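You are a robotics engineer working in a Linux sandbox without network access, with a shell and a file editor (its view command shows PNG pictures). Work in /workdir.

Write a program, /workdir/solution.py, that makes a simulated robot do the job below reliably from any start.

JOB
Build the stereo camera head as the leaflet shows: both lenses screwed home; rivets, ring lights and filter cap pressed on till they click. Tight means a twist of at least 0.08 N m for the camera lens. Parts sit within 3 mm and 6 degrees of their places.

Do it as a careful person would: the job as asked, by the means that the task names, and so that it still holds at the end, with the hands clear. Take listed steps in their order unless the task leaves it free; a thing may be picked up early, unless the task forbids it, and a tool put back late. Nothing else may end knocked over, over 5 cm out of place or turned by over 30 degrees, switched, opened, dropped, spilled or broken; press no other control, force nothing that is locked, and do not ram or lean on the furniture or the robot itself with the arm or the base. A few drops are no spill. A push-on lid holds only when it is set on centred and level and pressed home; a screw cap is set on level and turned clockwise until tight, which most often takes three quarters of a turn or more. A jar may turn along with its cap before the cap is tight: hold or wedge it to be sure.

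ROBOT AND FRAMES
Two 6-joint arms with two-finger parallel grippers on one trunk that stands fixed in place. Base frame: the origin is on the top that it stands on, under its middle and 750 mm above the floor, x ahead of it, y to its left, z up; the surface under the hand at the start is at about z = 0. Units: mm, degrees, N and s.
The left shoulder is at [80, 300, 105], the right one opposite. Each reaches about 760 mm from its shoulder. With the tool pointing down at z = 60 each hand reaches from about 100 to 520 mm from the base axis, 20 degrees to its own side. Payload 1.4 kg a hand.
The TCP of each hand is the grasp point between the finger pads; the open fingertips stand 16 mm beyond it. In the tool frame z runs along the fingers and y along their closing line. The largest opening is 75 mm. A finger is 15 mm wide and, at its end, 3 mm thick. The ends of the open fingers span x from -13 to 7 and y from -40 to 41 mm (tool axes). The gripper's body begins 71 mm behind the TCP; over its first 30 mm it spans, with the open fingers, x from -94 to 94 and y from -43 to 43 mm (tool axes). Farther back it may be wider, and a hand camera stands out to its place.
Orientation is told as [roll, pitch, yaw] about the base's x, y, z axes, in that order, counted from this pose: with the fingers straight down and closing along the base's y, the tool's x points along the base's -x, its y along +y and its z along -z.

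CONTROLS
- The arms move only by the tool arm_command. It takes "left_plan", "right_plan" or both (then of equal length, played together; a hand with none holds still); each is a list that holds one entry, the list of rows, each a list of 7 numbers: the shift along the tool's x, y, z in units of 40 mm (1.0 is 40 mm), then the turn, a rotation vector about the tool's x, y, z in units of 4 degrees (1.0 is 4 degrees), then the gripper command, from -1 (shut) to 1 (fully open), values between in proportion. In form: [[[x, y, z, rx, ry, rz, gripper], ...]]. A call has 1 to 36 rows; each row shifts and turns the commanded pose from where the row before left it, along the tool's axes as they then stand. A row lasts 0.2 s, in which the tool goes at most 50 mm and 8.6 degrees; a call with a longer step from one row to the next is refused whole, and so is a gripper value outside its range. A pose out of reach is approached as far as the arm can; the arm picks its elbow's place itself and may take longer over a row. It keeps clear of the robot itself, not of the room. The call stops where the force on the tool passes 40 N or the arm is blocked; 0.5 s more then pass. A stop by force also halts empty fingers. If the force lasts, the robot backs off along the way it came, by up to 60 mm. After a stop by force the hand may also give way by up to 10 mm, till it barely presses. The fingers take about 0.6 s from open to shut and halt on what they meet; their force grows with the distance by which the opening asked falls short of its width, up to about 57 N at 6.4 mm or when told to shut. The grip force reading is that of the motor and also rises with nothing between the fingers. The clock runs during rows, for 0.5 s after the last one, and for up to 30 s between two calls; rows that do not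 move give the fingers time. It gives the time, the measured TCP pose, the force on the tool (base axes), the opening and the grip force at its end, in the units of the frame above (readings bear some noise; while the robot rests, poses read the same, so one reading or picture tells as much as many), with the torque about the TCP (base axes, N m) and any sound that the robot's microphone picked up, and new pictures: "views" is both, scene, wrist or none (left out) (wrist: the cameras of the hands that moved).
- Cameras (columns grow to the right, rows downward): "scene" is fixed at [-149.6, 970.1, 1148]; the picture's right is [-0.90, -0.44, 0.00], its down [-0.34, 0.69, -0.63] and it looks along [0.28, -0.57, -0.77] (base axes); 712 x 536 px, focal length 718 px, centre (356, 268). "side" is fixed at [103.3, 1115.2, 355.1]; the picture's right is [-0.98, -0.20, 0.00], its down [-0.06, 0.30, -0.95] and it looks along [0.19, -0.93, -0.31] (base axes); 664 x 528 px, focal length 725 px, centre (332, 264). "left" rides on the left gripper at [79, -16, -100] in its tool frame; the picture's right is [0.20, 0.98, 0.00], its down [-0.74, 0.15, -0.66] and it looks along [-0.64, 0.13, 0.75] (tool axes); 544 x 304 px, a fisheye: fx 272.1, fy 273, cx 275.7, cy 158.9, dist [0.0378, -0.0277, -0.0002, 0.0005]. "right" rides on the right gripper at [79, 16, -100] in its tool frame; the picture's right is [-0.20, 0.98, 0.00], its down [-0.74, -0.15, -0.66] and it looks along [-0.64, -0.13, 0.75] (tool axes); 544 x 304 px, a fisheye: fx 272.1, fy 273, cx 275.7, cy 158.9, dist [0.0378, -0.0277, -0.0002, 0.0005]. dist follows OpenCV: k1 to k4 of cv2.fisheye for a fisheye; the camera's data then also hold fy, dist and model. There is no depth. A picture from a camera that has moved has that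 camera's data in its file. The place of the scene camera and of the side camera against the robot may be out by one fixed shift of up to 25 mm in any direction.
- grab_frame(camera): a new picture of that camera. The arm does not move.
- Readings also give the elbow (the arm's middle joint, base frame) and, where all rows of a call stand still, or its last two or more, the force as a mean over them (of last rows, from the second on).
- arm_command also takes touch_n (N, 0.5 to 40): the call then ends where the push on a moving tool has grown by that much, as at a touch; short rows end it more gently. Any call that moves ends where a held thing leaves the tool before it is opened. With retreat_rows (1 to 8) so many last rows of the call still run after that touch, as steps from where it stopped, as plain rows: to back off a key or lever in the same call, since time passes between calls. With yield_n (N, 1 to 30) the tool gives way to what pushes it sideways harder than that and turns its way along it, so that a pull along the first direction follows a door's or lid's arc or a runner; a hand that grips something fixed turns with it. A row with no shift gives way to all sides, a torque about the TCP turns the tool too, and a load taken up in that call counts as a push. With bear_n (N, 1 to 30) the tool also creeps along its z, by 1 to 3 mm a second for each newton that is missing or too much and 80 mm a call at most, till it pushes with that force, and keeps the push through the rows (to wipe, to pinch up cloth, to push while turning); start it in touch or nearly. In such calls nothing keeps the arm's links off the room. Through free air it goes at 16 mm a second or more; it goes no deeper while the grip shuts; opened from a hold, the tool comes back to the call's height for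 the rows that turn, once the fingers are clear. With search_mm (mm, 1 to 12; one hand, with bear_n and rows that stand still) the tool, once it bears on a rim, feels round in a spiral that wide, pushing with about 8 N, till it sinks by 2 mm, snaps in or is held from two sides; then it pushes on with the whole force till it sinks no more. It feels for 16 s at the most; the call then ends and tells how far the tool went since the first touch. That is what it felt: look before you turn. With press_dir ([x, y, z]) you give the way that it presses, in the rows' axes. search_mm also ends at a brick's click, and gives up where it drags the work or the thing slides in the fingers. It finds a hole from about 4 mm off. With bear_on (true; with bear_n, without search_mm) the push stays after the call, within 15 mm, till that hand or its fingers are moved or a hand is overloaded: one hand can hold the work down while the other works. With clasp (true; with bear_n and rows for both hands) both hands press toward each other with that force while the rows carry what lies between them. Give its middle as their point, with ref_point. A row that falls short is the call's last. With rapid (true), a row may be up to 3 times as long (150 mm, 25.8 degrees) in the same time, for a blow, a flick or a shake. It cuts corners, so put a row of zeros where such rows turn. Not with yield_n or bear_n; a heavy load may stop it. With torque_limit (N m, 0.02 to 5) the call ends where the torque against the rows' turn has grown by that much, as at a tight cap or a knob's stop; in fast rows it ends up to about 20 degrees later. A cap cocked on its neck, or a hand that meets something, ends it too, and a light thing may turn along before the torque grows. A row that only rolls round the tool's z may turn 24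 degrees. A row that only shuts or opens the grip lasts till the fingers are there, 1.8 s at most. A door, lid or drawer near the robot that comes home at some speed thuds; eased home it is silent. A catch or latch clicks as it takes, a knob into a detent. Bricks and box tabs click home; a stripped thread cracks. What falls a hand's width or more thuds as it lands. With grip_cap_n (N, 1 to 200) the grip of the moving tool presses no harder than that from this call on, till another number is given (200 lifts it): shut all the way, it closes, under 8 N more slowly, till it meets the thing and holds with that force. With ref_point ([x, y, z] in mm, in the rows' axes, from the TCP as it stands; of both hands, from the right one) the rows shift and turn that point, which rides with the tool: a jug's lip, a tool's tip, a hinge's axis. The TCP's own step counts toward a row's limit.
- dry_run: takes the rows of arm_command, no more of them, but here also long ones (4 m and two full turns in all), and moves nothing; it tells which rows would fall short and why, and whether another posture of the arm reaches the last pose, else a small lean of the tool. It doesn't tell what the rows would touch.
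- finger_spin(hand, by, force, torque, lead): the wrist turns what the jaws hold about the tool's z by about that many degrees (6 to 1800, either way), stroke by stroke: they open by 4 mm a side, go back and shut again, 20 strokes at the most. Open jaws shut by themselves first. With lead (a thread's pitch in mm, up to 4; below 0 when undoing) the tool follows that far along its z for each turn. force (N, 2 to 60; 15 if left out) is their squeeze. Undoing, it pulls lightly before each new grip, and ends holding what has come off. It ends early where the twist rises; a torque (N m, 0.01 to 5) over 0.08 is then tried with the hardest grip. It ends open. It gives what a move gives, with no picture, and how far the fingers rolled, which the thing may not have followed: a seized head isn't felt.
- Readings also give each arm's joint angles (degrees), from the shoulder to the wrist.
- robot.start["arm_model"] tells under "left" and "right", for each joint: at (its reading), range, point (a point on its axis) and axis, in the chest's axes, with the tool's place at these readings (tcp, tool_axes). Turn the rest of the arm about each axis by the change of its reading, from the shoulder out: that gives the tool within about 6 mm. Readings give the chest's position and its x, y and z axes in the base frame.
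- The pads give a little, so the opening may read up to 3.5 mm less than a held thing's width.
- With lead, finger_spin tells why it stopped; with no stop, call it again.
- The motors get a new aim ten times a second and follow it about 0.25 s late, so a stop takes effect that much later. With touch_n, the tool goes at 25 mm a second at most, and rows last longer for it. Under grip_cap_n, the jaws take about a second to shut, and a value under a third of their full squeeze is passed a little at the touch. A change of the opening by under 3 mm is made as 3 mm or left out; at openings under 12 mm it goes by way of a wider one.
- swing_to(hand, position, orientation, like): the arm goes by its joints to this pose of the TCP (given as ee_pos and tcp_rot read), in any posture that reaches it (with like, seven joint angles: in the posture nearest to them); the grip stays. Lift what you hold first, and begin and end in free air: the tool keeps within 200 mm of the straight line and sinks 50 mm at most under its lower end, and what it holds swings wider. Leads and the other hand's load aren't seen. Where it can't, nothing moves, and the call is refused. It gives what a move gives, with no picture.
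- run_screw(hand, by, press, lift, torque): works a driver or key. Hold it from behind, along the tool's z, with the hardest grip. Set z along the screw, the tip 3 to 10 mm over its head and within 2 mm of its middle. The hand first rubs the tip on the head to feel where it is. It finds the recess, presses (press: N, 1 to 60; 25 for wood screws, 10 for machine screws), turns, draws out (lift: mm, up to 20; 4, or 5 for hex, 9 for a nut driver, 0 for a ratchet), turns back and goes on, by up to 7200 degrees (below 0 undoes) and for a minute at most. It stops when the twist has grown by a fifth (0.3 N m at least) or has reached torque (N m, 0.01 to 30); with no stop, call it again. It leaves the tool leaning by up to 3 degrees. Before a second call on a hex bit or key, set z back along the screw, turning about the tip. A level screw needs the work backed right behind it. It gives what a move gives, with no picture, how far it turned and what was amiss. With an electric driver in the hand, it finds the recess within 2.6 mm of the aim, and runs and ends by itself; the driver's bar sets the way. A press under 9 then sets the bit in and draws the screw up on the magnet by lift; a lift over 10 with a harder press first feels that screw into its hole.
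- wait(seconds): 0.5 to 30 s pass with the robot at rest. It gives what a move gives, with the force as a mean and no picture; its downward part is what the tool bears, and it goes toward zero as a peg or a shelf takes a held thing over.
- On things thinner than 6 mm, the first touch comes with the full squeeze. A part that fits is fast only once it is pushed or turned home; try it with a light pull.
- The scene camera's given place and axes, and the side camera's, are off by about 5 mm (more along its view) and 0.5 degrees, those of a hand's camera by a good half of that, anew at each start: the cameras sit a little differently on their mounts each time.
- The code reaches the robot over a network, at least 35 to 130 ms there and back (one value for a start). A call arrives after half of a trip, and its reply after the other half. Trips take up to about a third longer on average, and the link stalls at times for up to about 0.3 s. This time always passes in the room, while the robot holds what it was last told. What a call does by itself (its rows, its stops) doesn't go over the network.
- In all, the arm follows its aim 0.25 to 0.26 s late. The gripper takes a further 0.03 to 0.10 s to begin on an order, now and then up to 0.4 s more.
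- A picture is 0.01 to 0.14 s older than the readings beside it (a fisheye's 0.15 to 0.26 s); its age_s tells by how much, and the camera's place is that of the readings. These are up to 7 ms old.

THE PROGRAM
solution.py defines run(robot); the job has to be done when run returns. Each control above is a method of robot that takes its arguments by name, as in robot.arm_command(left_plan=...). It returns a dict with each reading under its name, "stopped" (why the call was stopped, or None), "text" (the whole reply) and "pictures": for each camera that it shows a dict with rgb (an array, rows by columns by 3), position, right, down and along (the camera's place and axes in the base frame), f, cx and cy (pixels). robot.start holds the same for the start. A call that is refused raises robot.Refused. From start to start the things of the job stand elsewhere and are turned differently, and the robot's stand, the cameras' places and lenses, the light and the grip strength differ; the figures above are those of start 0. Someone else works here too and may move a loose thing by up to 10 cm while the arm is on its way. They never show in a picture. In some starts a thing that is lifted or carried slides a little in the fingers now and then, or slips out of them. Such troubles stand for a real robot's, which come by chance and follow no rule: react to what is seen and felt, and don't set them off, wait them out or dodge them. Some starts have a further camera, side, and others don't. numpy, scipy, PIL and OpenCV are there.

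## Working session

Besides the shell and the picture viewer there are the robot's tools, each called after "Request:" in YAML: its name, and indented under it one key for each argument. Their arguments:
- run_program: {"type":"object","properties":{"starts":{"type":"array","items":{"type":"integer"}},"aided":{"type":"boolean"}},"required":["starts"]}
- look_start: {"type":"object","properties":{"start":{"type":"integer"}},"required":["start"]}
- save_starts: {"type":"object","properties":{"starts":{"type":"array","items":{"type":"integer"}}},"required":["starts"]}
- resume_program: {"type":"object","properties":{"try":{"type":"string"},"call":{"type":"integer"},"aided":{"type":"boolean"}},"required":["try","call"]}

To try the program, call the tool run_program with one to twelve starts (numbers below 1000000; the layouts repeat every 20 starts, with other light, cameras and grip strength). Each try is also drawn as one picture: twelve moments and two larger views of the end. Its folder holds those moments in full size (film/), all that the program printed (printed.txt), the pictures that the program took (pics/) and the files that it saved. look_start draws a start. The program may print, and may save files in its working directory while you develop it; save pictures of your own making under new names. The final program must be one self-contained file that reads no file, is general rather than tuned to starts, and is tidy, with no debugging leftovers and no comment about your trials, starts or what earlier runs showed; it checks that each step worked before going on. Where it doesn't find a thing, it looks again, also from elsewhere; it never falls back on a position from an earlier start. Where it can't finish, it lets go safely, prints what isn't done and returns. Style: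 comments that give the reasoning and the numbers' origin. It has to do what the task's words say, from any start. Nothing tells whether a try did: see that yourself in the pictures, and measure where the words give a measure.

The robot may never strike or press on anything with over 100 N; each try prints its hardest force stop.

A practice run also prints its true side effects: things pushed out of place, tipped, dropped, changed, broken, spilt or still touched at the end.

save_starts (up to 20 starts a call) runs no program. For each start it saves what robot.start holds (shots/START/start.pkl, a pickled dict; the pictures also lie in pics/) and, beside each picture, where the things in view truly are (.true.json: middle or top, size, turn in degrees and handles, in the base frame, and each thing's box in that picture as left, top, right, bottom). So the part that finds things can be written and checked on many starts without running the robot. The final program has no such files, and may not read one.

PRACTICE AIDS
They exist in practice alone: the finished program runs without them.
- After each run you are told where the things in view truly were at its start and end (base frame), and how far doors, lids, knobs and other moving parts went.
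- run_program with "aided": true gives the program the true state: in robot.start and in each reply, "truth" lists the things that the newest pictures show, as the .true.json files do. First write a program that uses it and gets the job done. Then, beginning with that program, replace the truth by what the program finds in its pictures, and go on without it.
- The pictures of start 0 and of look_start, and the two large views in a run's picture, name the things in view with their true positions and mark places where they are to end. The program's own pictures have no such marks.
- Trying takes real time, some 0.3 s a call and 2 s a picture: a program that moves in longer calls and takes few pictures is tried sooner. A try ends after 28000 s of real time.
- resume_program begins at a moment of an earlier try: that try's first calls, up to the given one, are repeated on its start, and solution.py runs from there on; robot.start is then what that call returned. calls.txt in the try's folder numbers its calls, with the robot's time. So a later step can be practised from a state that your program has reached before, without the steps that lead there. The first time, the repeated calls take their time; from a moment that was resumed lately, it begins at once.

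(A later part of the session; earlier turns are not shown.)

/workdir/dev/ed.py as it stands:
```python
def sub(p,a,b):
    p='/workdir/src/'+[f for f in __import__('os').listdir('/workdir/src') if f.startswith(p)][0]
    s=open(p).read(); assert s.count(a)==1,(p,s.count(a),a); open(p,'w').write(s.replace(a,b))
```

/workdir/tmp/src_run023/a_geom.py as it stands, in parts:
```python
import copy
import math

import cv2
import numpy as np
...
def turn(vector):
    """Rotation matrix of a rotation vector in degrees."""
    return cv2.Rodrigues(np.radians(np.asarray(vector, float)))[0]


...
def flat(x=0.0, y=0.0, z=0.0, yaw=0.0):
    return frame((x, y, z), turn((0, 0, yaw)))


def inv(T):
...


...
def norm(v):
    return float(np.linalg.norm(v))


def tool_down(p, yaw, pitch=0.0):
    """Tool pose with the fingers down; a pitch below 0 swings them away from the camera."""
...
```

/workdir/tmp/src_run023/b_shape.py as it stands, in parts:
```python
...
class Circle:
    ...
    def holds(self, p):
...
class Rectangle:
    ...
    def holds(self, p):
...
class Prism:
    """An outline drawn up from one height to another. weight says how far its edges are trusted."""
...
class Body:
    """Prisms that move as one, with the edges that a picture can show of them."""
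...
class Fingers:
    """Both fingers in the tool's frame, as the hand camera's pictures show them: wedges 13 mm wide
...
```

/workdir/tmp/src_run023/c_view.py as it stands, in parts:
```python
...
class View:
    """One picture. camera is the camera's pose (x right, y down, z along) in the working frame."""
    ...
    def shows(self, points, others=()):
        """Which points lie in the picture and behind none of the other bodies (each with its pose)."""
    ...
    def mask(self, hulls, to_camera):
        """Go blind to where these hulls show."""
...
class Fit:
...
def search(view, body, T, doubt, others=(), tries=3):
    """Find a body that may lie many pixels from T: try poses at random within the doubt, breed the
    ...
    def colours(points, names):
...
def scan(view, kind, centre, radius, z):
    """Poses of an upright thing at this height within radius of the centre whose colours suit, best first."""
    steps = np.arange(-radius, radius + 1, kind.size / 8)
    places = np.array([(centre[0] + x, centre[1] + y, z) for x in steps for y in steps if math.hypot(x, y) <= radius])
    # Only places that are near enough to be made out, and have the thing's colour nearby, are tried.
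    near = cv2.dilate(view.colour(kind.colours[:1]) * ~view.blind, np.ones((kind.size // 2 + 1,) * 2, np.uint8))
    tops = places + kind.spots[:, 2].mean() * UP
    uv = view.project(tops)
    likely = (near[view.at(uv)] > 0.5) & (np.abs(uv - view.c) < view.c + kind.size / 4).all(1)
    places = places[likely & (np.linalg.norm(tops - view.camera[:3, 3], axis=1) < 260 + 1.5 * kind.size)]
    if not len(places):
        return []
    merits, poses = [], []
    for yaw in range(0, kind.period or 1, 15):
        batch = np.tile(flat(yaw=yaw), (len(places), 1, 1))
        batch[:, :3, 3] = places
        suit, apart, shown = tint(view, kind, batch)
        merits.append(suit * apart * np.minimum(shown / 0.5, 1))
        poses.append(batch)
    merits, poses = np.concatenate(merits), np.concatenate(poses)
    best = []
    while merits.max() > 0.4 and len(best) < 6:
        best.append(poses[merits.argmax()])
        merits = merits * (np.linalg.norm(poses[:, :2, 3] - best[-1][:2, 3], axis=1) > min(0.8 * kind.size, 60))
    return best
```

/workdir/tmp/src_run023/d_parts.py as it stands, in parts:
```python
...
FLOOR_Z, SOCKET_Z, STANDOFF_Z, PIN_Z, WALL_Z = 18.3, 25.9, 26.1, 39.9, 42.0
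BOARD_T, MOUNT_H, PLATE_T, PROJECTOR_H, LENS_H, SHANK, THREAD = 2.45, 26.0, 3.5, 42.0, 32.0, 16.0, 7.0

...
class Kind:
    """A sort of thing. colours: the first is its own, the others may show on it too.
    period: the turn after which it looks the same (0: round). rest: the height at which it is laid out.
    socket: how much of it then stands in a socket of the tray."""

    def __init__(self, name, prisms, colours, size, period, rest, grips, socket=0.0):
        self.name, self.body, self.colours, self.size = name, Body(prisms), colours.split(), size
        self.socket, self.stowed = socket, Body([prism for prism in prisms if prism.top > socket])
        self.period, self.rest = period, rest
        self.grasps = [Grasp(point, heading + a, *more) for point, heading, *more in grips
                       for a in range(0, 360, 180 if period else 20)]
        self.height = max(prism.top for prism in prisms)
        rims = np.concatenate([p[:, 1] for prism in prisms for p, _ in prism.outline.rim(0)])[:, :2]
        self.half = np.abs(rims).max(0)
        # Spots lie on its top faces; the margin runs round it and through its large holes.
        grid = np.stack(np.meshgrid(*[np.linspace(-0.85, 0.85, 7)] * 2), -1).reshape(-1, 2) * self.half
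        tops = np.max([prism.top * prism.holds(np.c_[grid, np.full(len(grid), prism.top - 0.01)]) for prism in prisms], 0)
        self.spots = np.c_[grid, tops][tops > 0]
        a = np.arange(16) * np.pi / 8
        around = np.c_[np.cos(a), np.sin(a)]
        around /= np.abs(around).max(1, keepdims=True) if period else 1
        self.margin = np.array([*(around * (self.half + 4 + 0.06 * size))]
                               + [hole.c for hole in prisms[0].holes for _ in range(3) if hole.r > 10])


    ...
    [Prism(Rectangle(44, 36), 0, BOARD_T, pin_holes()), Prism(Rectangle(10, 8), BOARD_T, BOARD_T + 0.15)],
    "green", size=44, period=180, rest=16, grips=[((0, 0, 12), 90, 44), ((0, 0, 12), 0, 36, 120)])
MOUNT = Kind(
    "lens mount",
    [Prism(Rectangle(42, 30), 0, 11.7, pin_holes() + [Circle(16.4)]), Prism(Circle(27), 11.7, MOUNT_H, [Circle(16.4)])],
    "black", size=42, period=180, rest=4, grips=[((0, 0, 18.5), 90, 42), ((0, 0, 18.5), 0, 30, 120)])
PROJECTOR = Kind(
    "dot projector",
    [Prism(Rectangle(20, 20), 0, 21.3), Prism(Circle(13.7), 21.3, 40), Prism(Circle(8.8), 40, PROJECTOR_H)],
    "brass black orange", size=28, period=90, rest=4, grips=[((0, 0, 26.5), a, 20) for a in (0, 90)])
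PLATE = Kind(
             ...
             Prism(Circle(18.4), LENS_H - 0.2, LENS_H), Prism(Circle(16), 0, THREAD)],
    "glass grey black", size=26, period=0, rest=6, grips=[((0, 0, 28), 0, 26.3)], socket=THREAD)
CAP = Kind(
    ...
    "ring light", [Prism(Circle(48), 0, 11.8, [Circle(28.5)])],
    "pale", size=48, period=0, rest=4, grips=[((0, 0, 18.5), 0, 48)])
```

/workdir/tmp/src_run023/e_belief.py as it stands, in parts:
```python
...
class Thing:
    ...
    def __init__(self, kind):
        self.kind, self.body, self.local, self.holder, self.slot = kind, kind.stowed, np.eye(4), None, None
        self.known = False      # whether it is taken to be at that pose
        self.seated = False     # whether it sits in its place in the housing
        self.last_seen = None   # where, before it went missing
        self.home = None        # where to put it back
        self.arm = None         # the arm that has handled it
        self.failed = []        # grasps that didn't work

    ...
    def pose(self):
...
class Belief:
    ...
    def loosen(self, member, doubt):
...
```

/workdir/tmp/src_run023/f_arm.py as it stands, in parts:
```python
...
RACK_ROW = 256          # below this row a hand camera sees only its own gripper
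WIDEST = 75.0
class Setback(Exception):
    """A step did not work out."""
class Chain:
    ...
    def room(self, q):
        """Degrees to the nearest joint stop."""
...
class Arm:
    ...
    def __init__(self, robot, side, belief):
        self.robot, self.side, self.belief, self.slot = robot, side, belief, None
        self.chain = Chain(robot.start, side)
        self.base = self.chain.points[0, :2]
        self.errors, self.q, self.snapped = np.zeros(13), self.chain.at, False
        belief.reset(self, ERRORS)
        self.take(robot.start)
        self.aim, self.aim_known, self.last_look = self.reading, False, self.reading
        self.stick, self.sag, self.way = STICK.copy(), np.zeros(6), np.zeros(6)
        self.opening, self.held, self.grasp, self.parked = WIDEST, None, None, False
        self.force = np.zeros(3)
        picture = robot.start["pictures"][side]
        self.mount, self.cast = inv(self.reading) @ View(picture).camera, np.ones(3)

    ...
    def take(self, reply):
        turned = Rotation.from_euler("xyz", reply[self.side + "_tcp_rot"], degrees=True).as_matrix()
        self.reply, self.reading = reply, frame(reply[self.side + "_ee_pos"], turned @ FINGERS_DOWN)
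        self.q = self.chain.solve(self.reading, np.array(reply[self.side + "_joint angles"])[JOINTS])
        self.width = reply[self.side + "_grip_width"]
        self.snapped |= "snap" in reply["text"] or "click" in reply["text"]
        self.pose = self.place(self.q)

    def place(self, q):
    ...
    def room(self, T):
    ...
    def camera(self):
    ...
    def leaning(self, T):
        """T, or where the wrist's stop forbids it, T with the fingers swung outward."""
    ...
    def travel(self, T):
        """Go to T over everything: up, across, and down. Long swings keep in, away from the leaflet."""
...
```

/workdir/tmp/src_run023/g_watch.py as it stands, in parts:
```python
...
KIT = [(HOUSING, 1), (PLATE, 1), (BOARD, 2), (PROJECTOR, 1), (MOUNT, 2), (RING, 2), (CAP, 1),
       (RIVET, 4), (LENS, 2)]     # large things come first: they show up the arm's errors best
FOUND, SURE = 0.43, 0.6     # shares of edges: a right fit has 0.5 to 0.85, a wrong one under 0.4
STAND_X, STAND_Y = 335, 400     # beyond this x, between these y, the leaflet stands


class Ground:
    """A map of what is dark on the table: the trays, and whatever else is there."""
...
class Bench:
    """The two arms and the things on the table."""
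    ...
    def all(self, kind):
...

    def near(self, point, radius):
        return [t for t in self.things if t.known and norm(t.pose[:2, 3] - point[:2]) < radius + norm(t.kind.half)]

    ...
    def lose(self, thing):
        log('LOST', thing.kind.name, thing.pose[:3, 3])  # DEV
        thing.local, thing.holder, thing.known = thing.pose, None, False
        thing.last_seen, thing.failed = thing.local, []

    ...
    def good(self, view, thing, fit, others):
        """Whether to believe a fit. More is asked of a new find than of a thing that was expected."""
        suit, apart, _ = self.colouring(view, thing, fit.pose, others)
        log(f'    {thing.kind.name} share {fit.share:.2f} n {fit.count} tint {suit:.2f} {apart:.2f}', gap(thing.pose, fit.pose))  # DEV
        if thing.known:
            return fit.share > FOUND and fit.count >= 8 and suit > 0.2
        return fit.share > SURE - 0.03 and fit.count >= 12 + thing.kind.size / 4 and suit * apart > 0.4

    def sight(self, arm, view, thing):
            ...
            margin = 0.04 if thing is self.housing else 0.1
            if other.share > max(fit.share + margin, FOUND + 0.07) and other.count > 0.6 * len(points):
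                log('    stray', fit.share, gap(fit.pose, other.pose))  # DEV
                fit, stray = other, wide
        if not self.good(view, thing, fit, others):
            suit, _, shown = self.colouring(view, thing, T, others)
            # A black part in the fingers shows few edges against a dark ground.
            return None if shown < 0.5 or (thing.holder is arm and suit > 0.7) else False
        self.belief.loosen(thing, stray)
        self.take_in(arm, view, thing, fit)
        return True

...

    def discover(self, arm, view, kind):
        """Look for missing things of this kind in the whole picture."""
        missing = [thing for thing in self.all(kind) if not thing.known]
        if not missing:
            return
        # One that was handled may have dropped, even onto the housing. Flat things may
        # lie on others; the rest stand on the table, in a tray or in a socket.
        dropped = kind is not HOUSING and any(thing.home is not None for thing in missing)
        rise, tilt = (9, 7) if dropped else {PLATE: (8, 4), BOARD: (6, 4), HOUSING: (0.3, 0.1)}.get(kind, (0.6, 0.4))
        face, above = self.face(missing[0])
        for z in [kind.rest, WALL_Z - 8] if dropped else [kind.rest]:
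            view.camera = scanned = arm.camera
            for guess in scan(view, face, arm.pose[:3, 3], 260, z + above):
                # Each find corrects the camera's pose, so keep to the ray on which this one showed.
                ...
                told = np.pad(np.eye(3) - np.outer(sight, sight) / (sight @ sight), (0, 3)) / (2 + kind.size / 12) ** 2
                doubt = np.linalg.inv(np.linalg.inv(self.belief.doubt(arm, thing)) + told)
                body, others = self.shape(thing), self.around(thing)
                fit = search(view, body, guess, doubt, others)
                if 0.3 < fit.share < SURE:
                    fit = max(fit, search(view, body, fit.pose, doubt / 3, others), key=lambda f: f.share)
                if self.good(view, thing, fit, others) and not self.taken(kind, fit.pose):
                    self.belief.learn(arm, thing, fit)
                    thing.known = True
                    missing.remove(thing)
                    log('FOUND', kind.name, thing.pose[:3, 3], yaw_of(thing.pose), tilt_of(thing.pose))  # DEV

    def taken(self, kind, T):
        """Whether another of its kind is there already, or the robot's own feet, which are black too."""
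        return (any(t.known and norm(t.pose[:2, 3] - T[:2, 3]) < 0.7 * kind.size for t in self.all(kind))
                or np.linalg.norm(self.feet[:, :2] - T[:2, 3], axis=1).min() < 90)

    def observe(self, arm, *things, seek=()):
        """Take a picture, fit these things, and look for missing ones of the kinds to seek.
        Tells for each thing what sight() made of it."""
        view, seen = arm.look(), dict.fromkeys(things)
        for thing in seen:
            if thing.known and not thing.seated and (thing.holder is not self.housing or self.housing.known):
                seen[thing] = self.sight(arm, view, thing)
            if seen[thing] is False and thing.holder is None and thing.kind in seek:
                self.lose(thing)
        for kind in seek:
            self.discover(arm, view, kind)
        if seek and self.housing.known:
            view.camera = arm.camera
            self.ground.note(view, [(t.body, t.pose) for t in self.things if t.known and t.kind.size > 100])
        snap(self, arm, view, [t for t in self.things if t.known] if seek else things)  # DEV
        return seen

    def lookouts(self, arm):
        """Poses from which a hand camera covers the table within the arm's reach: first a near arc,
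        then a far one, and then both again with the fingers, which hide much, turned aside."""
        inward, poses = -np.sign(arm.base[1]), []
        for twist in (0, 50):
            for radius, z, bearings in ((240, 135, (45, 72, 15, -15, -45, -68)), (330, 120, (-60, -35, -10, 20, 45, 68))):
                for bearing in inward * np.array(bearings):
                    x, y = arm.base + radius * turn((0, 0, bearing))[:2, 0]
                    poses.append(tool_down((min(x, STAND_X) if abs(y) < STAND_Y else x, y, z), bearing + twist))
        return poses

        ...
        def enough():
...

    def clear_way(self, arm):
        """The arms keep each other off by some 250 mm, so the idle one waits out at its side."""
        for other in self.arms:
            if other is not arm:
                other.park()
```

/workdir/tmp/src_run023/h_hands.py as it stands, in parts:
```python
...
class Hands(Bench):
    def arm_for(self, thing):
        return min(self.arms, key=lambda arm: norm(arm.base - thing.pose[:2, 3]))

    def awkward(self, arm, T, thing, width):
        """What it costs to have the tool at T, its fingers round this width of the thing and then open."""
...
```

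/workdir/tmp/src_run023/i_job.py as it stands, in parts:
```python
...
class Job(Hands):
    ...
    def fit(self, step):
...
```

View /workdir/tmp/a.png

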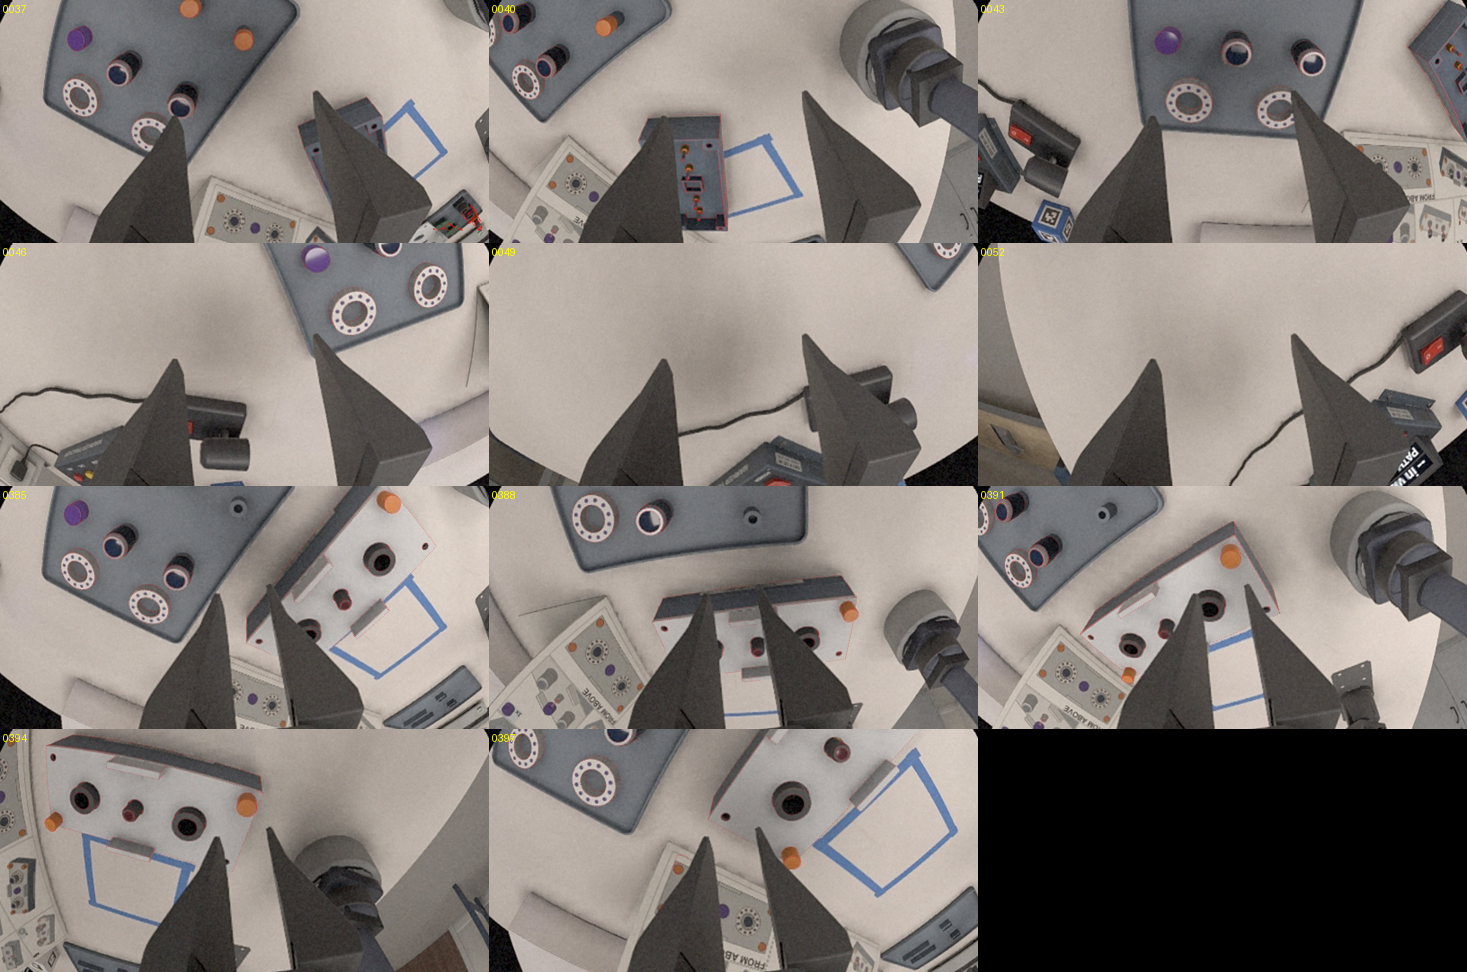

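```bash
cd /workdir && cat > dev/cov.py <<'E'
import sys; sys.argv=sys.argv[:1]
exec(open('/workdir/dev/t1.py').read().split("if __name__")[0])
def log(*a): pass
class R: start=pickle.load(open('shots/1/start.pkl','rb'))
job=Bench(R); arm=job.arms[1]
v=View(R.start['pictures']['right']); v.blind[RACK_ROW:]=True; v.mask(Fingers(75,0.8).hulls,inv(arm.mount))
def cover(poses):
    X,Y=np.meshgrid(np.arange(80,500,20.),np.arange(100,-720,-20.),indexing='ij'); C=np.zeros(X.shape,int)
    for T in poses:
        try: T=arm.leaning(T)
        except Setback: print('unreach',T[:3,3]); continue
        v.camera=T@arm.mount; ok=np.ones(X.size,bool)
        for d in [(10,0,35),(-10,0,35),(0,10,35),(0,-10,35),(10,0,10),(-10,0,10)]:
            P=np.c_[X.ravel(),Y.ravel(),0*X.ravel()]+d; ok&=v.shows(P)&(np.linalg.norm(P-v.camera[:3,3],axis=1)<270)
        C+=ok.reshape(X.shape)
    print('    '+''.join('%-10d'%y for y in Y[0,::5]))
    for x,row in zip(X[:,0],C): print('%3d '%x+''.join(('%x'%min(c,15) if c else '.')+' ' for c in row))
if __name__=='__main__':
    L=job.lookouts(arm); cover(L[:6]); cover(L)
    near=[tool_down((*(arm.base+150*turn((0,0,b))[:2,0]),135),b) for b in (75,35,-5,-45,-80)]
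    print([ (round(arm.room(T),1)) for T in near+L[:6]]); cover(near+L[:6])
E
python dev/cov.py
```

```text
    100       0         -100      -200      -300      -400      -500      -600      -700      
 80 . . . . . . 1 1 1 1 . . . . . . . . . . . . . . . . . . . . 1 1 1 1 . . . . . . . 
100 . . . . . . . 1 1 1 . . . . . . . . . . . . . . . . . . . . 2 1 1 1 1 . . . . . . 
120 . . . . . 1 1 2 1 1 1 . . . . . . . . . . . . . . . . . . . 2 2 1 1 1 . . . . . . 
140 . . . . . . 1 2 2 1 1 1 . . . . . . . . . . . . . . . . . 1 2 2 2 1 1 . . . . . . 
160 . . . . . . 1 2 2 2 1 1 . . . . . . . . . . . . . . . . . 2 2 2 2 1 1 . . . . . . 
180 . . . . . . . 2 2 2 2 2 1 . . . . . . . . . . . . . . . 1 2 2 2 2 1 1 . . . . . . 
200 . . . . . . . 1 2 2 2 2 2 1 . . . . . . . . . . . . . 1 2 2 2 2 2 1 . . . . . . . 
220 . . . . . . . . 1 2 2 2 2 2 2 . . . . . . . . . . . 1 2 2 2 2 2 1 . . . . . . . . 
240 . . . . . . . . 1 1 2 2 1 1 1 1 1 . . . . . . . 1 1 2 2 3 2 2 2 1 . . . . . . . . 
260 . . . . . . . . . 1 1 2 2 2 2 2 2 2 2 1 1 1 1 2 2 2 2 2 3 2 2 1 . . . . . . . . . 
280 . . . . . . . . . . 1 2 2 2 2 2 2 2 1 1 2 2 2 2 1 2 2 2 1 1 1 . . . . . . . . . . 
300 . . . . . . . . . . . . 1 2 2 2 1 1 2 2 2 2 2 1 2 2 2 2 1 1 . . . . . . . . . . . 
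320 . . . . . . . . . . . . . . . 1 1 2 2 2 2 2 1 1 2 2 2 1 . . . . . . . . . . . . . 
340 . . . . . . . . . . . . . . . 1 1 1 2 2 2 . 1 1 1 1 . . . . . . . . . . . . . . . 
360 . . . . . . . . . . . . . . . . . . . . . . . . . . . . . . . . . . . . . . . . . 
380 . . . . . . . . . . . . . . . . . . . . . . . . . . . . . . . . . . . . . . . . . 
400 . . . . . . . . . . . . . . . . . . . . . . . . . . . . . . . . . . . . . . . . . 
420 . . . . . . . . . . . . . . . . . . . . . . . . . . . . . . . . . . . . . . . . . 
440 . . . . . . . . . . . . . . . . . . . . . . . . . . . . . . . . . . . . . . . . . 
460 . . . . . . . . . . . . . . . . . . . . . . . . . . . . . . . . . . . . . . . . . 
480 . . . . . . . . . . . . . . . . . . . . . . . . . . . . . . . . . . . . . . . . . 
    100       0         -100      -200      -300      -400      -500      -600      -700      
 80 . 1 1 1 2 1 2 3 3 3 1 1 1 . . . . . . . . . . . . . . . . . 1 1 1 1 2 2 2 . . . . 
100 1 1 1 1 1 1 2 3 3 2 1 1 1 1 . . . . . . . . . . . . . . . . 2 1 2 2 3 2 2 1 . . . 
120 1 1 2 2 1 3 3 4 3 2 2 2 1 1 . . . . . . . . . . . . . . . . 3 3 2 2 3 2 2 1 . . 1 
140 . 1 1 2 2 2 3 4 3 3 4 2 1 1 . . . . . . . . . . . . . . . 2 3 3 3 2 3 2 1 1 1 1 1 
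160 . 1 1 3 2 3 4 4 4 4 4 2 1 1 . 1 . . . . . . . . . . 1 1 1 3 3 3 3 3 3 2 1 2 2 1 1 
180 1 2 2 3 3 2 4 5 4 4 4 3 3 2 1 1 . . . . . . . . . 1 1 1 2 3 3 3 3 5 4 3 2 2 1 1 1 
200 . 2 2 3 3 3 4 4 4 5 4 4 4 3 1 1 1 . 1 . . . 1 1 1 1 2 3 4 4 4 4 5 5 3 2 2 2 2 1 1 
220 . 1 2 3 3 3 4 3 4 5 4 4 4 5 3 1 1 1 2 1 1 . 1 1 1 1 2 3 3 4 4 4 4 4 4 2 2 2 2 1 1 
240 . . 2 3 3 3 3 3 5 5 5 4 3 4 3 2 2 2 2 2 1 1 . 1 2 2 4 4 6 5 4 5 5 4 3 2 2 2 1 1 . 
260 . 1 1 3 3 4 4 4 4 6 5 4 4 4 3 3 3 4 5 3 3 2 2 3 4 3 3 5 6 5 5 4 3 3 3 3 2 2 1 . . 
280 . . 1 1 2 3 3 4 4 5 6 6 4 4 4 4 3 4 3 3 4 4 5 4 3 5 4 4 4 5 4 3 2 3 3 2 2 2 1 . . 
300 . . 1 1 2 2 2 3 4 3 4 3 4 5 6 5 2 3 4 4 3 4 6 6 5 5 5 5 4 5 4 3 3 4 4 2 1 1 . . . 
320 . . . 1 2 3 2 2 3 3 3 4 4 4 5 5 4 5 5 5 7 6 5 5 6 6 5 4 4 4 3 3 3 2 2 1 1 1 . . . 
340 . . . . 1 3 2 2 3 3 4 3 4 4 4 6 6 5 5 5 6 4 5 5 5 5 4 5 5 2 3 3 3 3 2 1 1 . . . . 
360 . . . . . . 1 2 2 3 2 3 3 3 3 5 3 4 3 3 4 4 3 2 3 4 3 2 3 3 3 3 2 2 1 1 . . . . . 
380 . . . . . . 1 1 1 1 1 3 3 3 2 2 3 3 3 3 3 2 2 2 3 3 3 3 3 3 3 2 2 1 1 . . . . . . 
400 . . . . . . . 1 1 1 1 1 2 2 2 2 2 1 3 2 . 1 2 3 3 3 2 3 2 2 2 2 . . . . . . . . . 
420 . . . . . . . . 1 1 1 1 1 . . 1 1 1 1 1 1 . 1 1 1 1 2 1 . . . . . . . . . . . . . 
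440 . . . . . . . . . . . 1 1 . . 1 1 1 1 1 1 1 . . . . . . . . . . . . . . . . . . . 
460 . . . . . . . . . . . . . . . . . . . . . . . . . . . . . . . . . . . . . . . . . 
480 . . . . . . . . . . . . . . . . . . . . . . . . . . . . . . . . . . . . . . . . . 
[np.float64(7.7), np.float64(7.7), np.float64(7.7), np.float64(7.7), np.float64(7.7), np.float64(10.3), np.float64(10.3), np.float64(10.3), np.float64(10.3), np.float64(10.3), np.float64(10.3)]
    100       0         -100      -200      -300      -400      -500      -600      -700      
 80 . . . . . . 1 1 1 2 1 1 1 1 1 . . . . . . . . . . . 2 2 2 2 2 1 1 1 . . . . . . . 
100 . . . . . . . 1 1 1 2 2 1 1 1 1 . . . . . . . . . 1 2 2 2 2 3 1 1 1 1 . . . . . . 
120 . . . . . 1 1 2 1 1 3 2 2 2 1 1 . . . . . . . . . 1 2 2 2 2 3 2 1 1 1 . . . . . . 
140 . . . . . . 1 2 2 1 1 3 2 2 2 2 1 . . . . . . . 1 2 3 2 2 3 2 2 2 1 1 . . . . . . 
160 . . . . . . 1 2 2 2 1 2 2 2 2 2 2 1 . . . . . 1 2 2 3 2 2 3 2 2 2 1 1 . . . . . . 
180 . . . . . . . 2 2 2 2 3 1 2 2 2 2 2 1 1 2 1 1 2 2 2 3 2 3 2 2 2 2 1 1 . . . . . . 
200 . . . . . . . 1 2 2 2 2 2 2 2 3 3 3 3 2 2 2 3 2 2 3 2 3 3 2 2 2 2 1 . . . . . . . 
220 . . . . . . . . 1 2 2 2 2 3 4 2 2 2 2 2 2 3 2 2 2 3 2 3 2 2 2 2 1 . . . . . . . . 
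240 . . . . . . . . 1 1 2 2 1 1 1 3 3 2 2 2 2 2 2 2 3 1 2 2 3 2 2 2 1 . . . . . . . . 
260 . . . . . . . . . 1 1 2 2 2 2 2 2 3 2 2 2 3 3 3 2 2 2 2 3 2 2 1 . . . . . . . . . 
280 . . . . . . . . . . 1 2 2 2 2 2 2 2 1 1 2 2 2 2 1 2 2 2 1 1 1 . . . . . . . . . . 
300 . . . . . . . . . . . . 1 2 2 2 1 1 2 2 2 2 2 1 2 2 2 2 1 1 . . . . . . . . . . . 
320 . . . . . . . . . . . . . . . 1 1 2 2 2 2 2 1 1 2 2 2 1 . . . . . . . . . . . . . 
340 . . . . . . . . . . . . . . . 1 1 1 2 2 2 . 1 1 1 1 . . . . . . . . . . . . . . . 
360 . . . . . . . . . . . . . . . . . . . . . . . . . . . . . . . . . . . . . . . . . 
380 . . . . . . . . . . . . . . . . . . . . . . . . . . . . . . . . . . . . . . . . . 
400 . . . . . . . . . . . . . . . . . . . . . . . . . . . . . . . . . . . . . . . . . 
420 . . . . . . . . . . . . . . . . . . . . . . . . . . . . . . . . . . . . . . . . . 
440 . . . . . . . . . . . . . . . . . . . . . . . . . . . . . . . . . . . . . . . . . 
460 . . . . . . . . . . . . . . . . . . . . . . . . . . . . . . . . . . . . . . . . . 
480 . . . . . . . . . . . . . . . . . . . . . . . . . . . . . . . . . . . . . . . . . 
```

View /workdir/runs/023_start20/film.png

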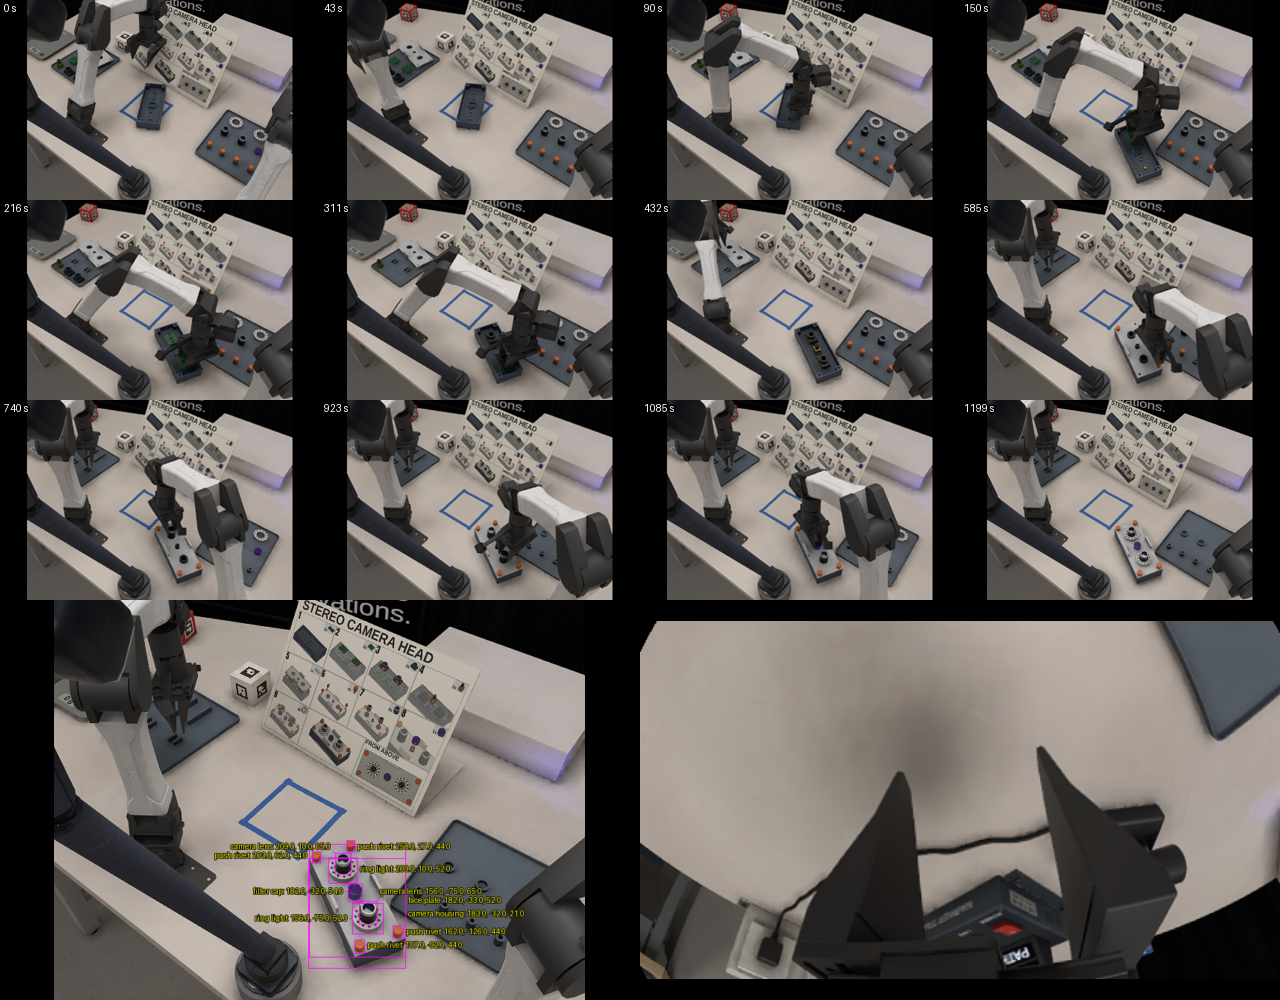

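```bash
cd /workdir && cat > /tmp/q.py <<'E'
import glob,re,collections,numpy as np
np.set_printoptions(precision=2,suppress=True,linewidth=200)
R=collections.defaultdict(list)
for f in glob.glob('/workdir/runs/02[23]*/log.txt')+glob.glob('/workdir/runs/017*/log.txt'):
    L=open(f).read().split('\n')
    for a,b in zip(L,L[1:]):
        if ' FOUND ' in b:
            m=re.search(r'^\s*\d+\s+\d+\s+(.*) share (\S+) n (\d+) tint (\S+) (\S+)',a)
            R[m[1]].append((float(m[2]),int(m[3]),float(m[4]),float(m[5]),f.split('/')[-2]+b[:70]))
for k,r in R.items():
    a=np.array([x[:4] for x in r]); print(k,len(r),'share',np.percentile(a[:,0],[0,10,50]),'n',np.percentile(a[:,1],[0,10,50]),'suit',np.percentile(a[:,2],[0,10,50]),'prod',np.percentile(a[:,2]*a[:,3],[0,10,50]))
    for x in sorted(r,key=lambda x:x[0]*x[2]*x[3])[:3]: print('     ',x)
E
python /tmp/q.py
```

```text
housing 23 share [0.61 0.63 0.7 ] n [216. 432. 593.] suit [0.85 0.93 0.95] prod [0.8  0.86 0.91]
      (0.61, 532, 0.95, 0.92, '023_start21  17    24 FOUND housing [279.37  68.09  -0.  ] 62.85 0.00')
      (0.61, 593, 0.98, 0.93, '017_start1  14    24 FOUND housing [279.66  71.73   0.  ] 62.86 0.00')
      (0.63, 633, 0.93, 0.95, '022_start11  17    23 FOUND housing [272.77 128.16  -0.  ] 138.15 0.00')
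sensor board 45 share [0.63 0.69 0.75] n [ 42.   83.8 103. ] suit [0.81 0.9  0.93] prod [0.76 0.85 0.89]
      (0.65, 97, 0.88, 0.95, '017_start1  16    29 FOUND sensor board [256.16 430.96  19.  ] 94.59 5.13')
      (0.63, 103, 0.92, 0.96, '023_start24  26    38 FOUND sensor board [327.42 571.88  12.2 ] 12.06 19.10')
      (0.68, 95, 0.9, 0.95, '023_start21  23    33 FOUND sensor board [259.14 428.27  17.91] 94.49 7.23')
face plate 22 share [0.62 0.67 0.76] n [143.  176.7 318. ] suit [0.93 0.95 0.97] prod [0.65 0.88 0.93]
      (0.64, 274, 0.96, 0.68, '017_start5  18    32 FOUND face plate [374.81 660.29  20.96] 99.45 0.14')
      (0.62, 310, 0.95, 0.95, '023_start25  29    41 FOUND face plate [376.55 662.49  19.33] 98.93 1.04')
      (0.67, 144, 0.94, 0.93, '023_start22  26    36 FOUND face plate [421.5  570.45  16.35] 87.81 3.50')
dot projector 22 share [0.63 0.7  0.76] n [79. 80. 92.] suit [0.45 0.47 0.51] prod [0.42 0.45 0.48]
      (0.63, 92, 0.52, 0.96, '017_start5  22    39 FOUND dot projector [243.75 639.85   4.05] 83.04 0.27')
      (0.76, 80, 0.45, 0.96, '023_start27  26    36 FOUND dot projector [218.16 580.82   4.07] 89.24 0.07')
      (0.78, 80, 0.45, 0.94, '022_start17  26    36 FOUND dot projector [226.32 596.17   4.03] -1.92 0.06')
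lens mount 46 share [0.6  0.71 0.81] n [ 28.   48.5 114. ] suit [0.46 0.52 0.63] prod [0.41 0.45 0.54]
      (0.6, 29, 0.57, 0.87, '023_start29 171   262 FOUND lens mount [-75.3  -59.46   3.97] 28.19 0.14')
      (0.67, 66, 0.51, 0.88, '017_start3  16    28 FOUND lens mount [238.75 393.23   4.07] 34.34 0.04')
      (0.69, 109, 0.6, 0.77, '017_start5  18    32 FOUND lens mount [233.56 509.83   3.97] 86.77 0.09')
ring light 41 share [0.69 0.76 0.84] n [27. 36. 90.] suit [0.69 0.71 0.76] prod [0.66 0.69 0.73]
      (0.7, 78, 0.79, 0.96, '022_start6  43    63 FOUND ring light [ 424.51 -278.45    4.13] -0.00 0.15')
      (0.69, 91, 0.8, 0.97, '022_start6  43    63 FOUND ring light [ 427.48 -182.21    4.31] 0.00 0.25')
      (0.71, 91, 0.78, 0.97, '022_start15  43    65 FOUND ring light [ 402.64 -228.9     4.35] 0.00 0.21')
filter cap 22 share [0.78 0.82 0.89] n [37. 37. 37.] suit [0.92 0.93 0.95] prod [0.88 0.89 0.91]
      (0.78, 37, 0.95, 0.96, '023_start20  43    62 FOUND filter cap [ 343.62 -257.88    4.07] 0.00 0.04')
      (0.83, 37, 0.94, 0.96, '022_start6  43    63 FOUND filter cap [ 357.96 -297.03    4.  ] -0.00 0.03')
      (0.83, 37, 0.95, 0.96, '022_start18  43    65 FOUND filter cap [ 349.44 -354.57    3.94] -0.00 0.01')
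rivet 92 share [0.59 0.81 0.92] n [19.  27.4 33. ] suit [0.44 0.86 0.91] prod [0.42 0.82 0.88]
      (0.64, 23, 0.46, 0.95, '023_start21 421   690 FOUND rivet [428.54 -77.37   6.01] 0.00 0.01')
      (0.59, 24, 0.51, 0.95, '023_start21 434   711 FOUND rivet [427.92 -77.26   6.  ] -0.00 0.06')
      (0.72, 21, 0.44, 0.95, '023_start21 397   654 FOUND rivet [388.56 -64.9    6.01] -0.00 0.03')
lens 44 share [0.61 0.64 0.78] n [ 42.   63.9 105. ] suit [0.72 0.74 0.77] prod [0.58 0.68 0.73]
      (0.61, 105, 0.74, 0.85, '022_start18  43    65 FOUND lens [ 344.29 -292.22    5.96] -0.00 0.04')
      (0.73, 96, 0.74, 0.78, '023_start21  37    56 FOUND lens [ 292.18 -167.31    5.98] 0.00 0.17')
      (0.68, 105, 0.77, 0.82, '017_start14  25    47 FOUND lens [334.89 -55.16   5.97] -0.00 0.02')
```

```bash
cd /workdir && python - <<'E'
exec(open('dev/ed.py').read())
# --- parts
sub('d_','''    [Prism(Rectangle(20, 20), 0, 21.3), Prism(Circle(13.7), 21.3, 40), Prism(Circle(8.8), 40, PROJECTOR_H)],
    "brass black orange", size=28, period=90, rest=4, grips=[((0, 0, 26.5), a, 20) for a in (0, 90)])''',
'''    [Prism(Rectangle(19.5, 19.5), 0, 21.6), Prism(Rectangle(19.5, 19.5), 21.6, 22.6, weight=0.15),
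     Prism(Circle(13.9), 22.6, 39.3), Prism(Circle(13.9), 39.3, 40.3, weight=0.3), Prism(Circle(7.8), 42.3, 42.5)],
    "brass black orange", size=28, period=90, rest=4, grips=[((0, 0, 26.5), a, 20) for a in (0, 90)], match=0.55)''')
sub('d_','PROJECTOR = Kind(','# The projector\'s bevels glint, which puts their edges off, so those count for little.\nPROJECTOR = Kind(')
sub('d_','BOARD_T, MOUNT_H, PLATE_T, PROJECTOR_H, LENS_H, SHANK, THREAD = 2.45, 26.0, 3.5, 42.0, 32.0, 16.0, 7.0','BOARD_T, MOUNT_H, PLATE_T, LENS_H, SHANK, THREAD = 2.5, 26.0, 3.5, 32.0, 16.0, 7.0')
sub('d_','''    socket: how much of it then stands in a socket of the tray."""

    def __init__(self, name, prisms, colours, size, period, rest, grips, socket=0.0):
        self.name, self.body, self.colours, self.size = name, Body(prisms), colours.split(), size
''','''    socket: how much of it then stands in a socket of the tray. match: how well the colours suit at best."""

    def __init__(self, name, prisms, colours, size, period, rest, grips, socket=0.0, match=0.9):
        self.name, self.body, self.colours, self.size, self.match = name, Body(prisms), colours.split(), size, match
''')
sub('d_','''((0, 0, 18.5), 0, 30, 120)])''','''((0, 0, 18.5), 0, 30, 120)], match=0.6)''')
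sub('d_','''socket=THREAD)''','''socket=THREAD, match=0.75)''')
sub('d_','''grips=[((0, 0, 18.5), 0, 48)])''','''grips=[((0, 0, 18.5), 0, 48)], match=0.75)''')
sub('d_','''grips=[((0, 0, 12), 90, 44), ((0, 0, 12), 0, 36, 120)])''','''
    grips=[((0, 0, 12), 90, 44), ((0, 0, 12), 0, 36, 120), ((0, 0, 15.8), 90, 44, 300), ((0, 0, 15.8), 0, 36, 420)])''')
sub('d_','''rest=16, 
''','''rest=16,
''')
sub('c_','merits.append(suit * apart * np.minimum(shown / 0.5, 1))','merits.append(suit / kind.match * apart * np.minimum(shown / 0.5, 1))')
sub('c_','while merits.max() > 0.4 and','while merits.max() > 0.48 and')
# --- belief
sub('e_','''        self.seated = False ''','''        self.sure = False       # whether a second picture has borne that out
        self.seated = False ''')
# --- arm
sub('f_','self.errors, self.q, self.snapped = np.zeros(13), self.chain.at, False','self.errors, self.q, self.sound = np.zeros(13), self.chain.at, None')
sub('f_','''        self.snapped |= "snap" in reply["text"] or "click" in reply["text"]
''','''        for sound in re.findall(r"\\b(snap|click|pop)", reply["text"]):      # a catch takes, or lets go again
            self.sound = "pop" if sound == "pop" else "click"
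''')
sub('a_','import math\n','import math\nimport re\n')
# --- watch
sub('g_','''    def near(self, point, radius):''','''    def arm_for(self, thing):
        return min(self.arms, key=lambda arm: norm(arm.base - thing.pose[:2, 3]))

    def near(self, point, radius):''')
sub('h_','''    def arm_for(self, thing):
        return min(self.arms, key=lambda arm: norm(arm.base - thing.pose[:2, 3]))

''','')
sub('g_','thing.local, thing.holder, thing.known = thing.pose, None, False','thing.local, thing.holder, thing.known, thing.sure = thing.pose, None, False, False')
sub('g_','''        return fit.share > SURE - 0.03 and fit.count >= 12 + thing.kind.size / 4 and suit * apart > 0.4''',
'''        return fit.share > CLEAR_FIT and fit.count >= 12 + thing.kind.size / 4 and suit * apart > 0.58 * thing.kind.match''')
sub('g_','''FOUND, SURE = 0.43, 0.6     # shares of edges: a right fit has 0.5 to 0.85, a wrong one under 0.4''',
'''POOR, FAIR, GOOD = 0.43, 0.57, 0.6      # shares of edges: a right fit has 0.5 to 0.9, a wrong one mostly under 0.4''')
s=open('src/g_watch.py').read()
import re
s=s.replace('CLEAR_FIT','FAIR'); s=re.sub(r"(?<!')\bFOUND\b",'POOR',s); s=re.sub(r'\bSURE\b','GOOD',s); open('src/g_watch.py','w').write(s)
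sub('g_','''        self.belief.loosen(thing, stray)
''','''        thing.sure |= fit.share > FAIR and not stray.any()
        self.belief.loosen(thing, stray)
''')
sub('g_','''    def discover(self, arm, view, kind):
        """Look for missing things of this kind in the whole picture."""
        missing = [thing for thing in self.all(kind) if not thing.known]
        if not missing:
            return
''','''    def discover(self, arm, view, missing):
        """Look for these things, which are all of one kind, in the whole picture."""
        kind = missing[0].kind
''')
sub('g_','''                    thing.known = True
''','''                    thing.known, thing.sure = True, kind.size > 100
''')
sub('g_','''        """Whether another of its kind is there already, or the robot's own feet, which are black too."""
        return (any(t.known and norm(t.pose[:2, 3] - T[:2, 3]) < 0.7 * kind.size for t in self.all(kind))
                or np.linalg.norm(self.feet[:, :2] - T[:2, 3], axis=1).min() < 90)''',
'''        """Whether another of its kind is there already, or the robot's feet and clamps, which are black too."""
        return (any(t.known and norm(t.pose[:2, 3] - T[:2, 3]) < 0.7 * kind.size for t in self.all(kind))
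                or np.linalg.norm(self.feet[:, :2] - T[:2, 3], axis=1).min() < 90 or T[0, 3] < 50)''')
sub('g_','''        """Take a picture, fit these things, and look for missing ones of the kinds to seek.''','''        """Take a picture, fit these things, and look for those to seek that are missing.''')
sub('g_','''thing.holder is None and thing.kind in seek:''','''thing.holder is None and thing in seek:''')
sub('g_','''        for kind in seek:
            self.discover(arm, view, kind)
''','''        for kind, _ in KIT:
            missing = [thing for thing in seek if thing.kind is kind and not thing.known]
            if missing:
                self.discover(arm, view, missing)
''')
s=open('src/g_watch.py').read()
a=s.index('    def lookouts(self, arm):'); b=s.index('    def clear_way(self, arm):')
s=s[:a]+'''    def lookout(self, arm, radius, bearing, twist=0):
        """A pose from which the hand camera shows the table from about 70 mm inside this radius to 100 mm outside."""
        x, y = arm.base + radius * turn((0, 0, bearing))[:2, 0]
        return tool_down((min(x, STAND_X) if abs(y) < STAND_Y else x, y, np.interp(radius, (240, 330), (135, 120))),
                         bearing + twist)

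    def lookouts(self, arm, arcs=ARCS, twist=0):
        return [self.lookout(arm, radius, -np.sign(arm.base[1]) * bearing, twist)
                for radius, bearings in arcs for bearing in bearings]

    def facing(self, arm, point, twist=0):
        """The lookout that has a point of the table between the open fingers."""
        return self.lookout(arm, np.clip(norm(point - arm.base), 150, 370), np.clip(arm.bearing(flat(*point)), -80, 80), twist)

    def survey(self, arm, poses, seek, enough=lambda: False):
        """Look for things from one pose after another, until enough() holds."""
        for T in poses:
            if enough():
                break
            self.clear_way(arm)
            arm.opening = arm.opening if arm.held else WIDEST
            try:
                arm.travel(T)
            except Setback as why:  # DEV
                log('lookout', T[:3, 3], why)  # DEV
                continue  # DEV
            except Setback:     # the robot's own body may rule a pose out
                continue
            self.observe(arm, *self.things, seek=seek)

    def confirm(self, thing):
        """The leaflet shows the parts too, but a drawing doesn't look right from a second place."""
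        if thing.known and not thing.sure:
            arm = self.arm_for(thing)
            self.survey(arm, [self.facing(arm, thing.pose[:2, 3], twist) for twist in (-20, 25)], [], lambda: thing.sure)
            thing.known = thing.sure
            log('CONFIRM', thing.kind.name, thing.sure)  # DEV
        return thing.sure

    def find(self, thing):
        """Make sure where a thing is. If it is missing, look first round where it was last, then all over
        the table, and also with the fingers, which hide much, turned aside."""
        if self.confirm(thing):
            return
        others = [t for t in self.all(thing.kind) if t is not thing]
        places = [thing.last_seen] + [t.pose if t.home is None else t.home for t in others if t.known]
        hint = next((T[:2, 3] for T in places if T is not None), np.array([300.0, 0]))
        poses = [(arm, T) for arm in self.arms for T in self.lookouts(arm) + self.lookouts(arm, twist=50)]
        arm = min(self.arms, key=lambda a: norm(a.base - hint))
        # Changing arms takes long, so each has its turn near the hint, and then farther off.
        poses.sort(key=lambda p: (norm(p[1][:2, 3] - hint) > 160, p[0] is not arm, norm(p[1][:2, 3] - hint)))
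        for arm, T in [(arm, self.facing(arm, hint))] + poses:
            self.survey(arm, [T], [thing] + others)
            if self.confirm(thing):
                return
        raise Setback(f"no {thing.kind.name} to be found")

'''+s[b:]
s=s.replace('''the leaflet stands
''','''the leaflet stands
# Lookouts: how far from the arm's base, and at which bearings toward the other arm.
ARCS = [(240, (72, 45, 15, -15, -45, -68)), (150, (-78, -42, -5, 32, 70)), (330, (-60, -35, -10, 20, 45, 68))]
''',1)
open('src/g_watch.py','w').write(s)
E
grep -n 'POOR\|FAIR\|GOOD' src/*.py | cut -c1-140
```

```text
src/g_watch.py:9:POOR, FAIR, GOOD = 0.43, 0.57, 0.6      # shares of edges: a right fit has 0.5 to 0.9, a wrong one mostly under 0.4
src/g_watch.py:94:            return fit.share > POOR and fit.count >= 8 and suit > 0.2
src/g_watch.py:95:        return fit.share > FAIR and fit.count >= 12 + thing.kind.size / 4 and suit * apart > 0.58 * thing.kind.match
src/g_watch.py:110:        if fit.share < GOOD:
src/g_watch.py:115:        if fit.share < GOOD or thing is self.housing:
src/g_watch.py:121:            if other.share > max(fit.share + margin, POOR + 0.07) and other.count > 0.6 * len(points):
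src/g_watch.py:128:        thing.sure |= fit.share > FAIR and not stray.any()
src/g_watch.py:145:            if own.share > POOR and own.count >= 8:
src/g_watch.py:175:                if 0.3 < fit.share < GOOD:
```

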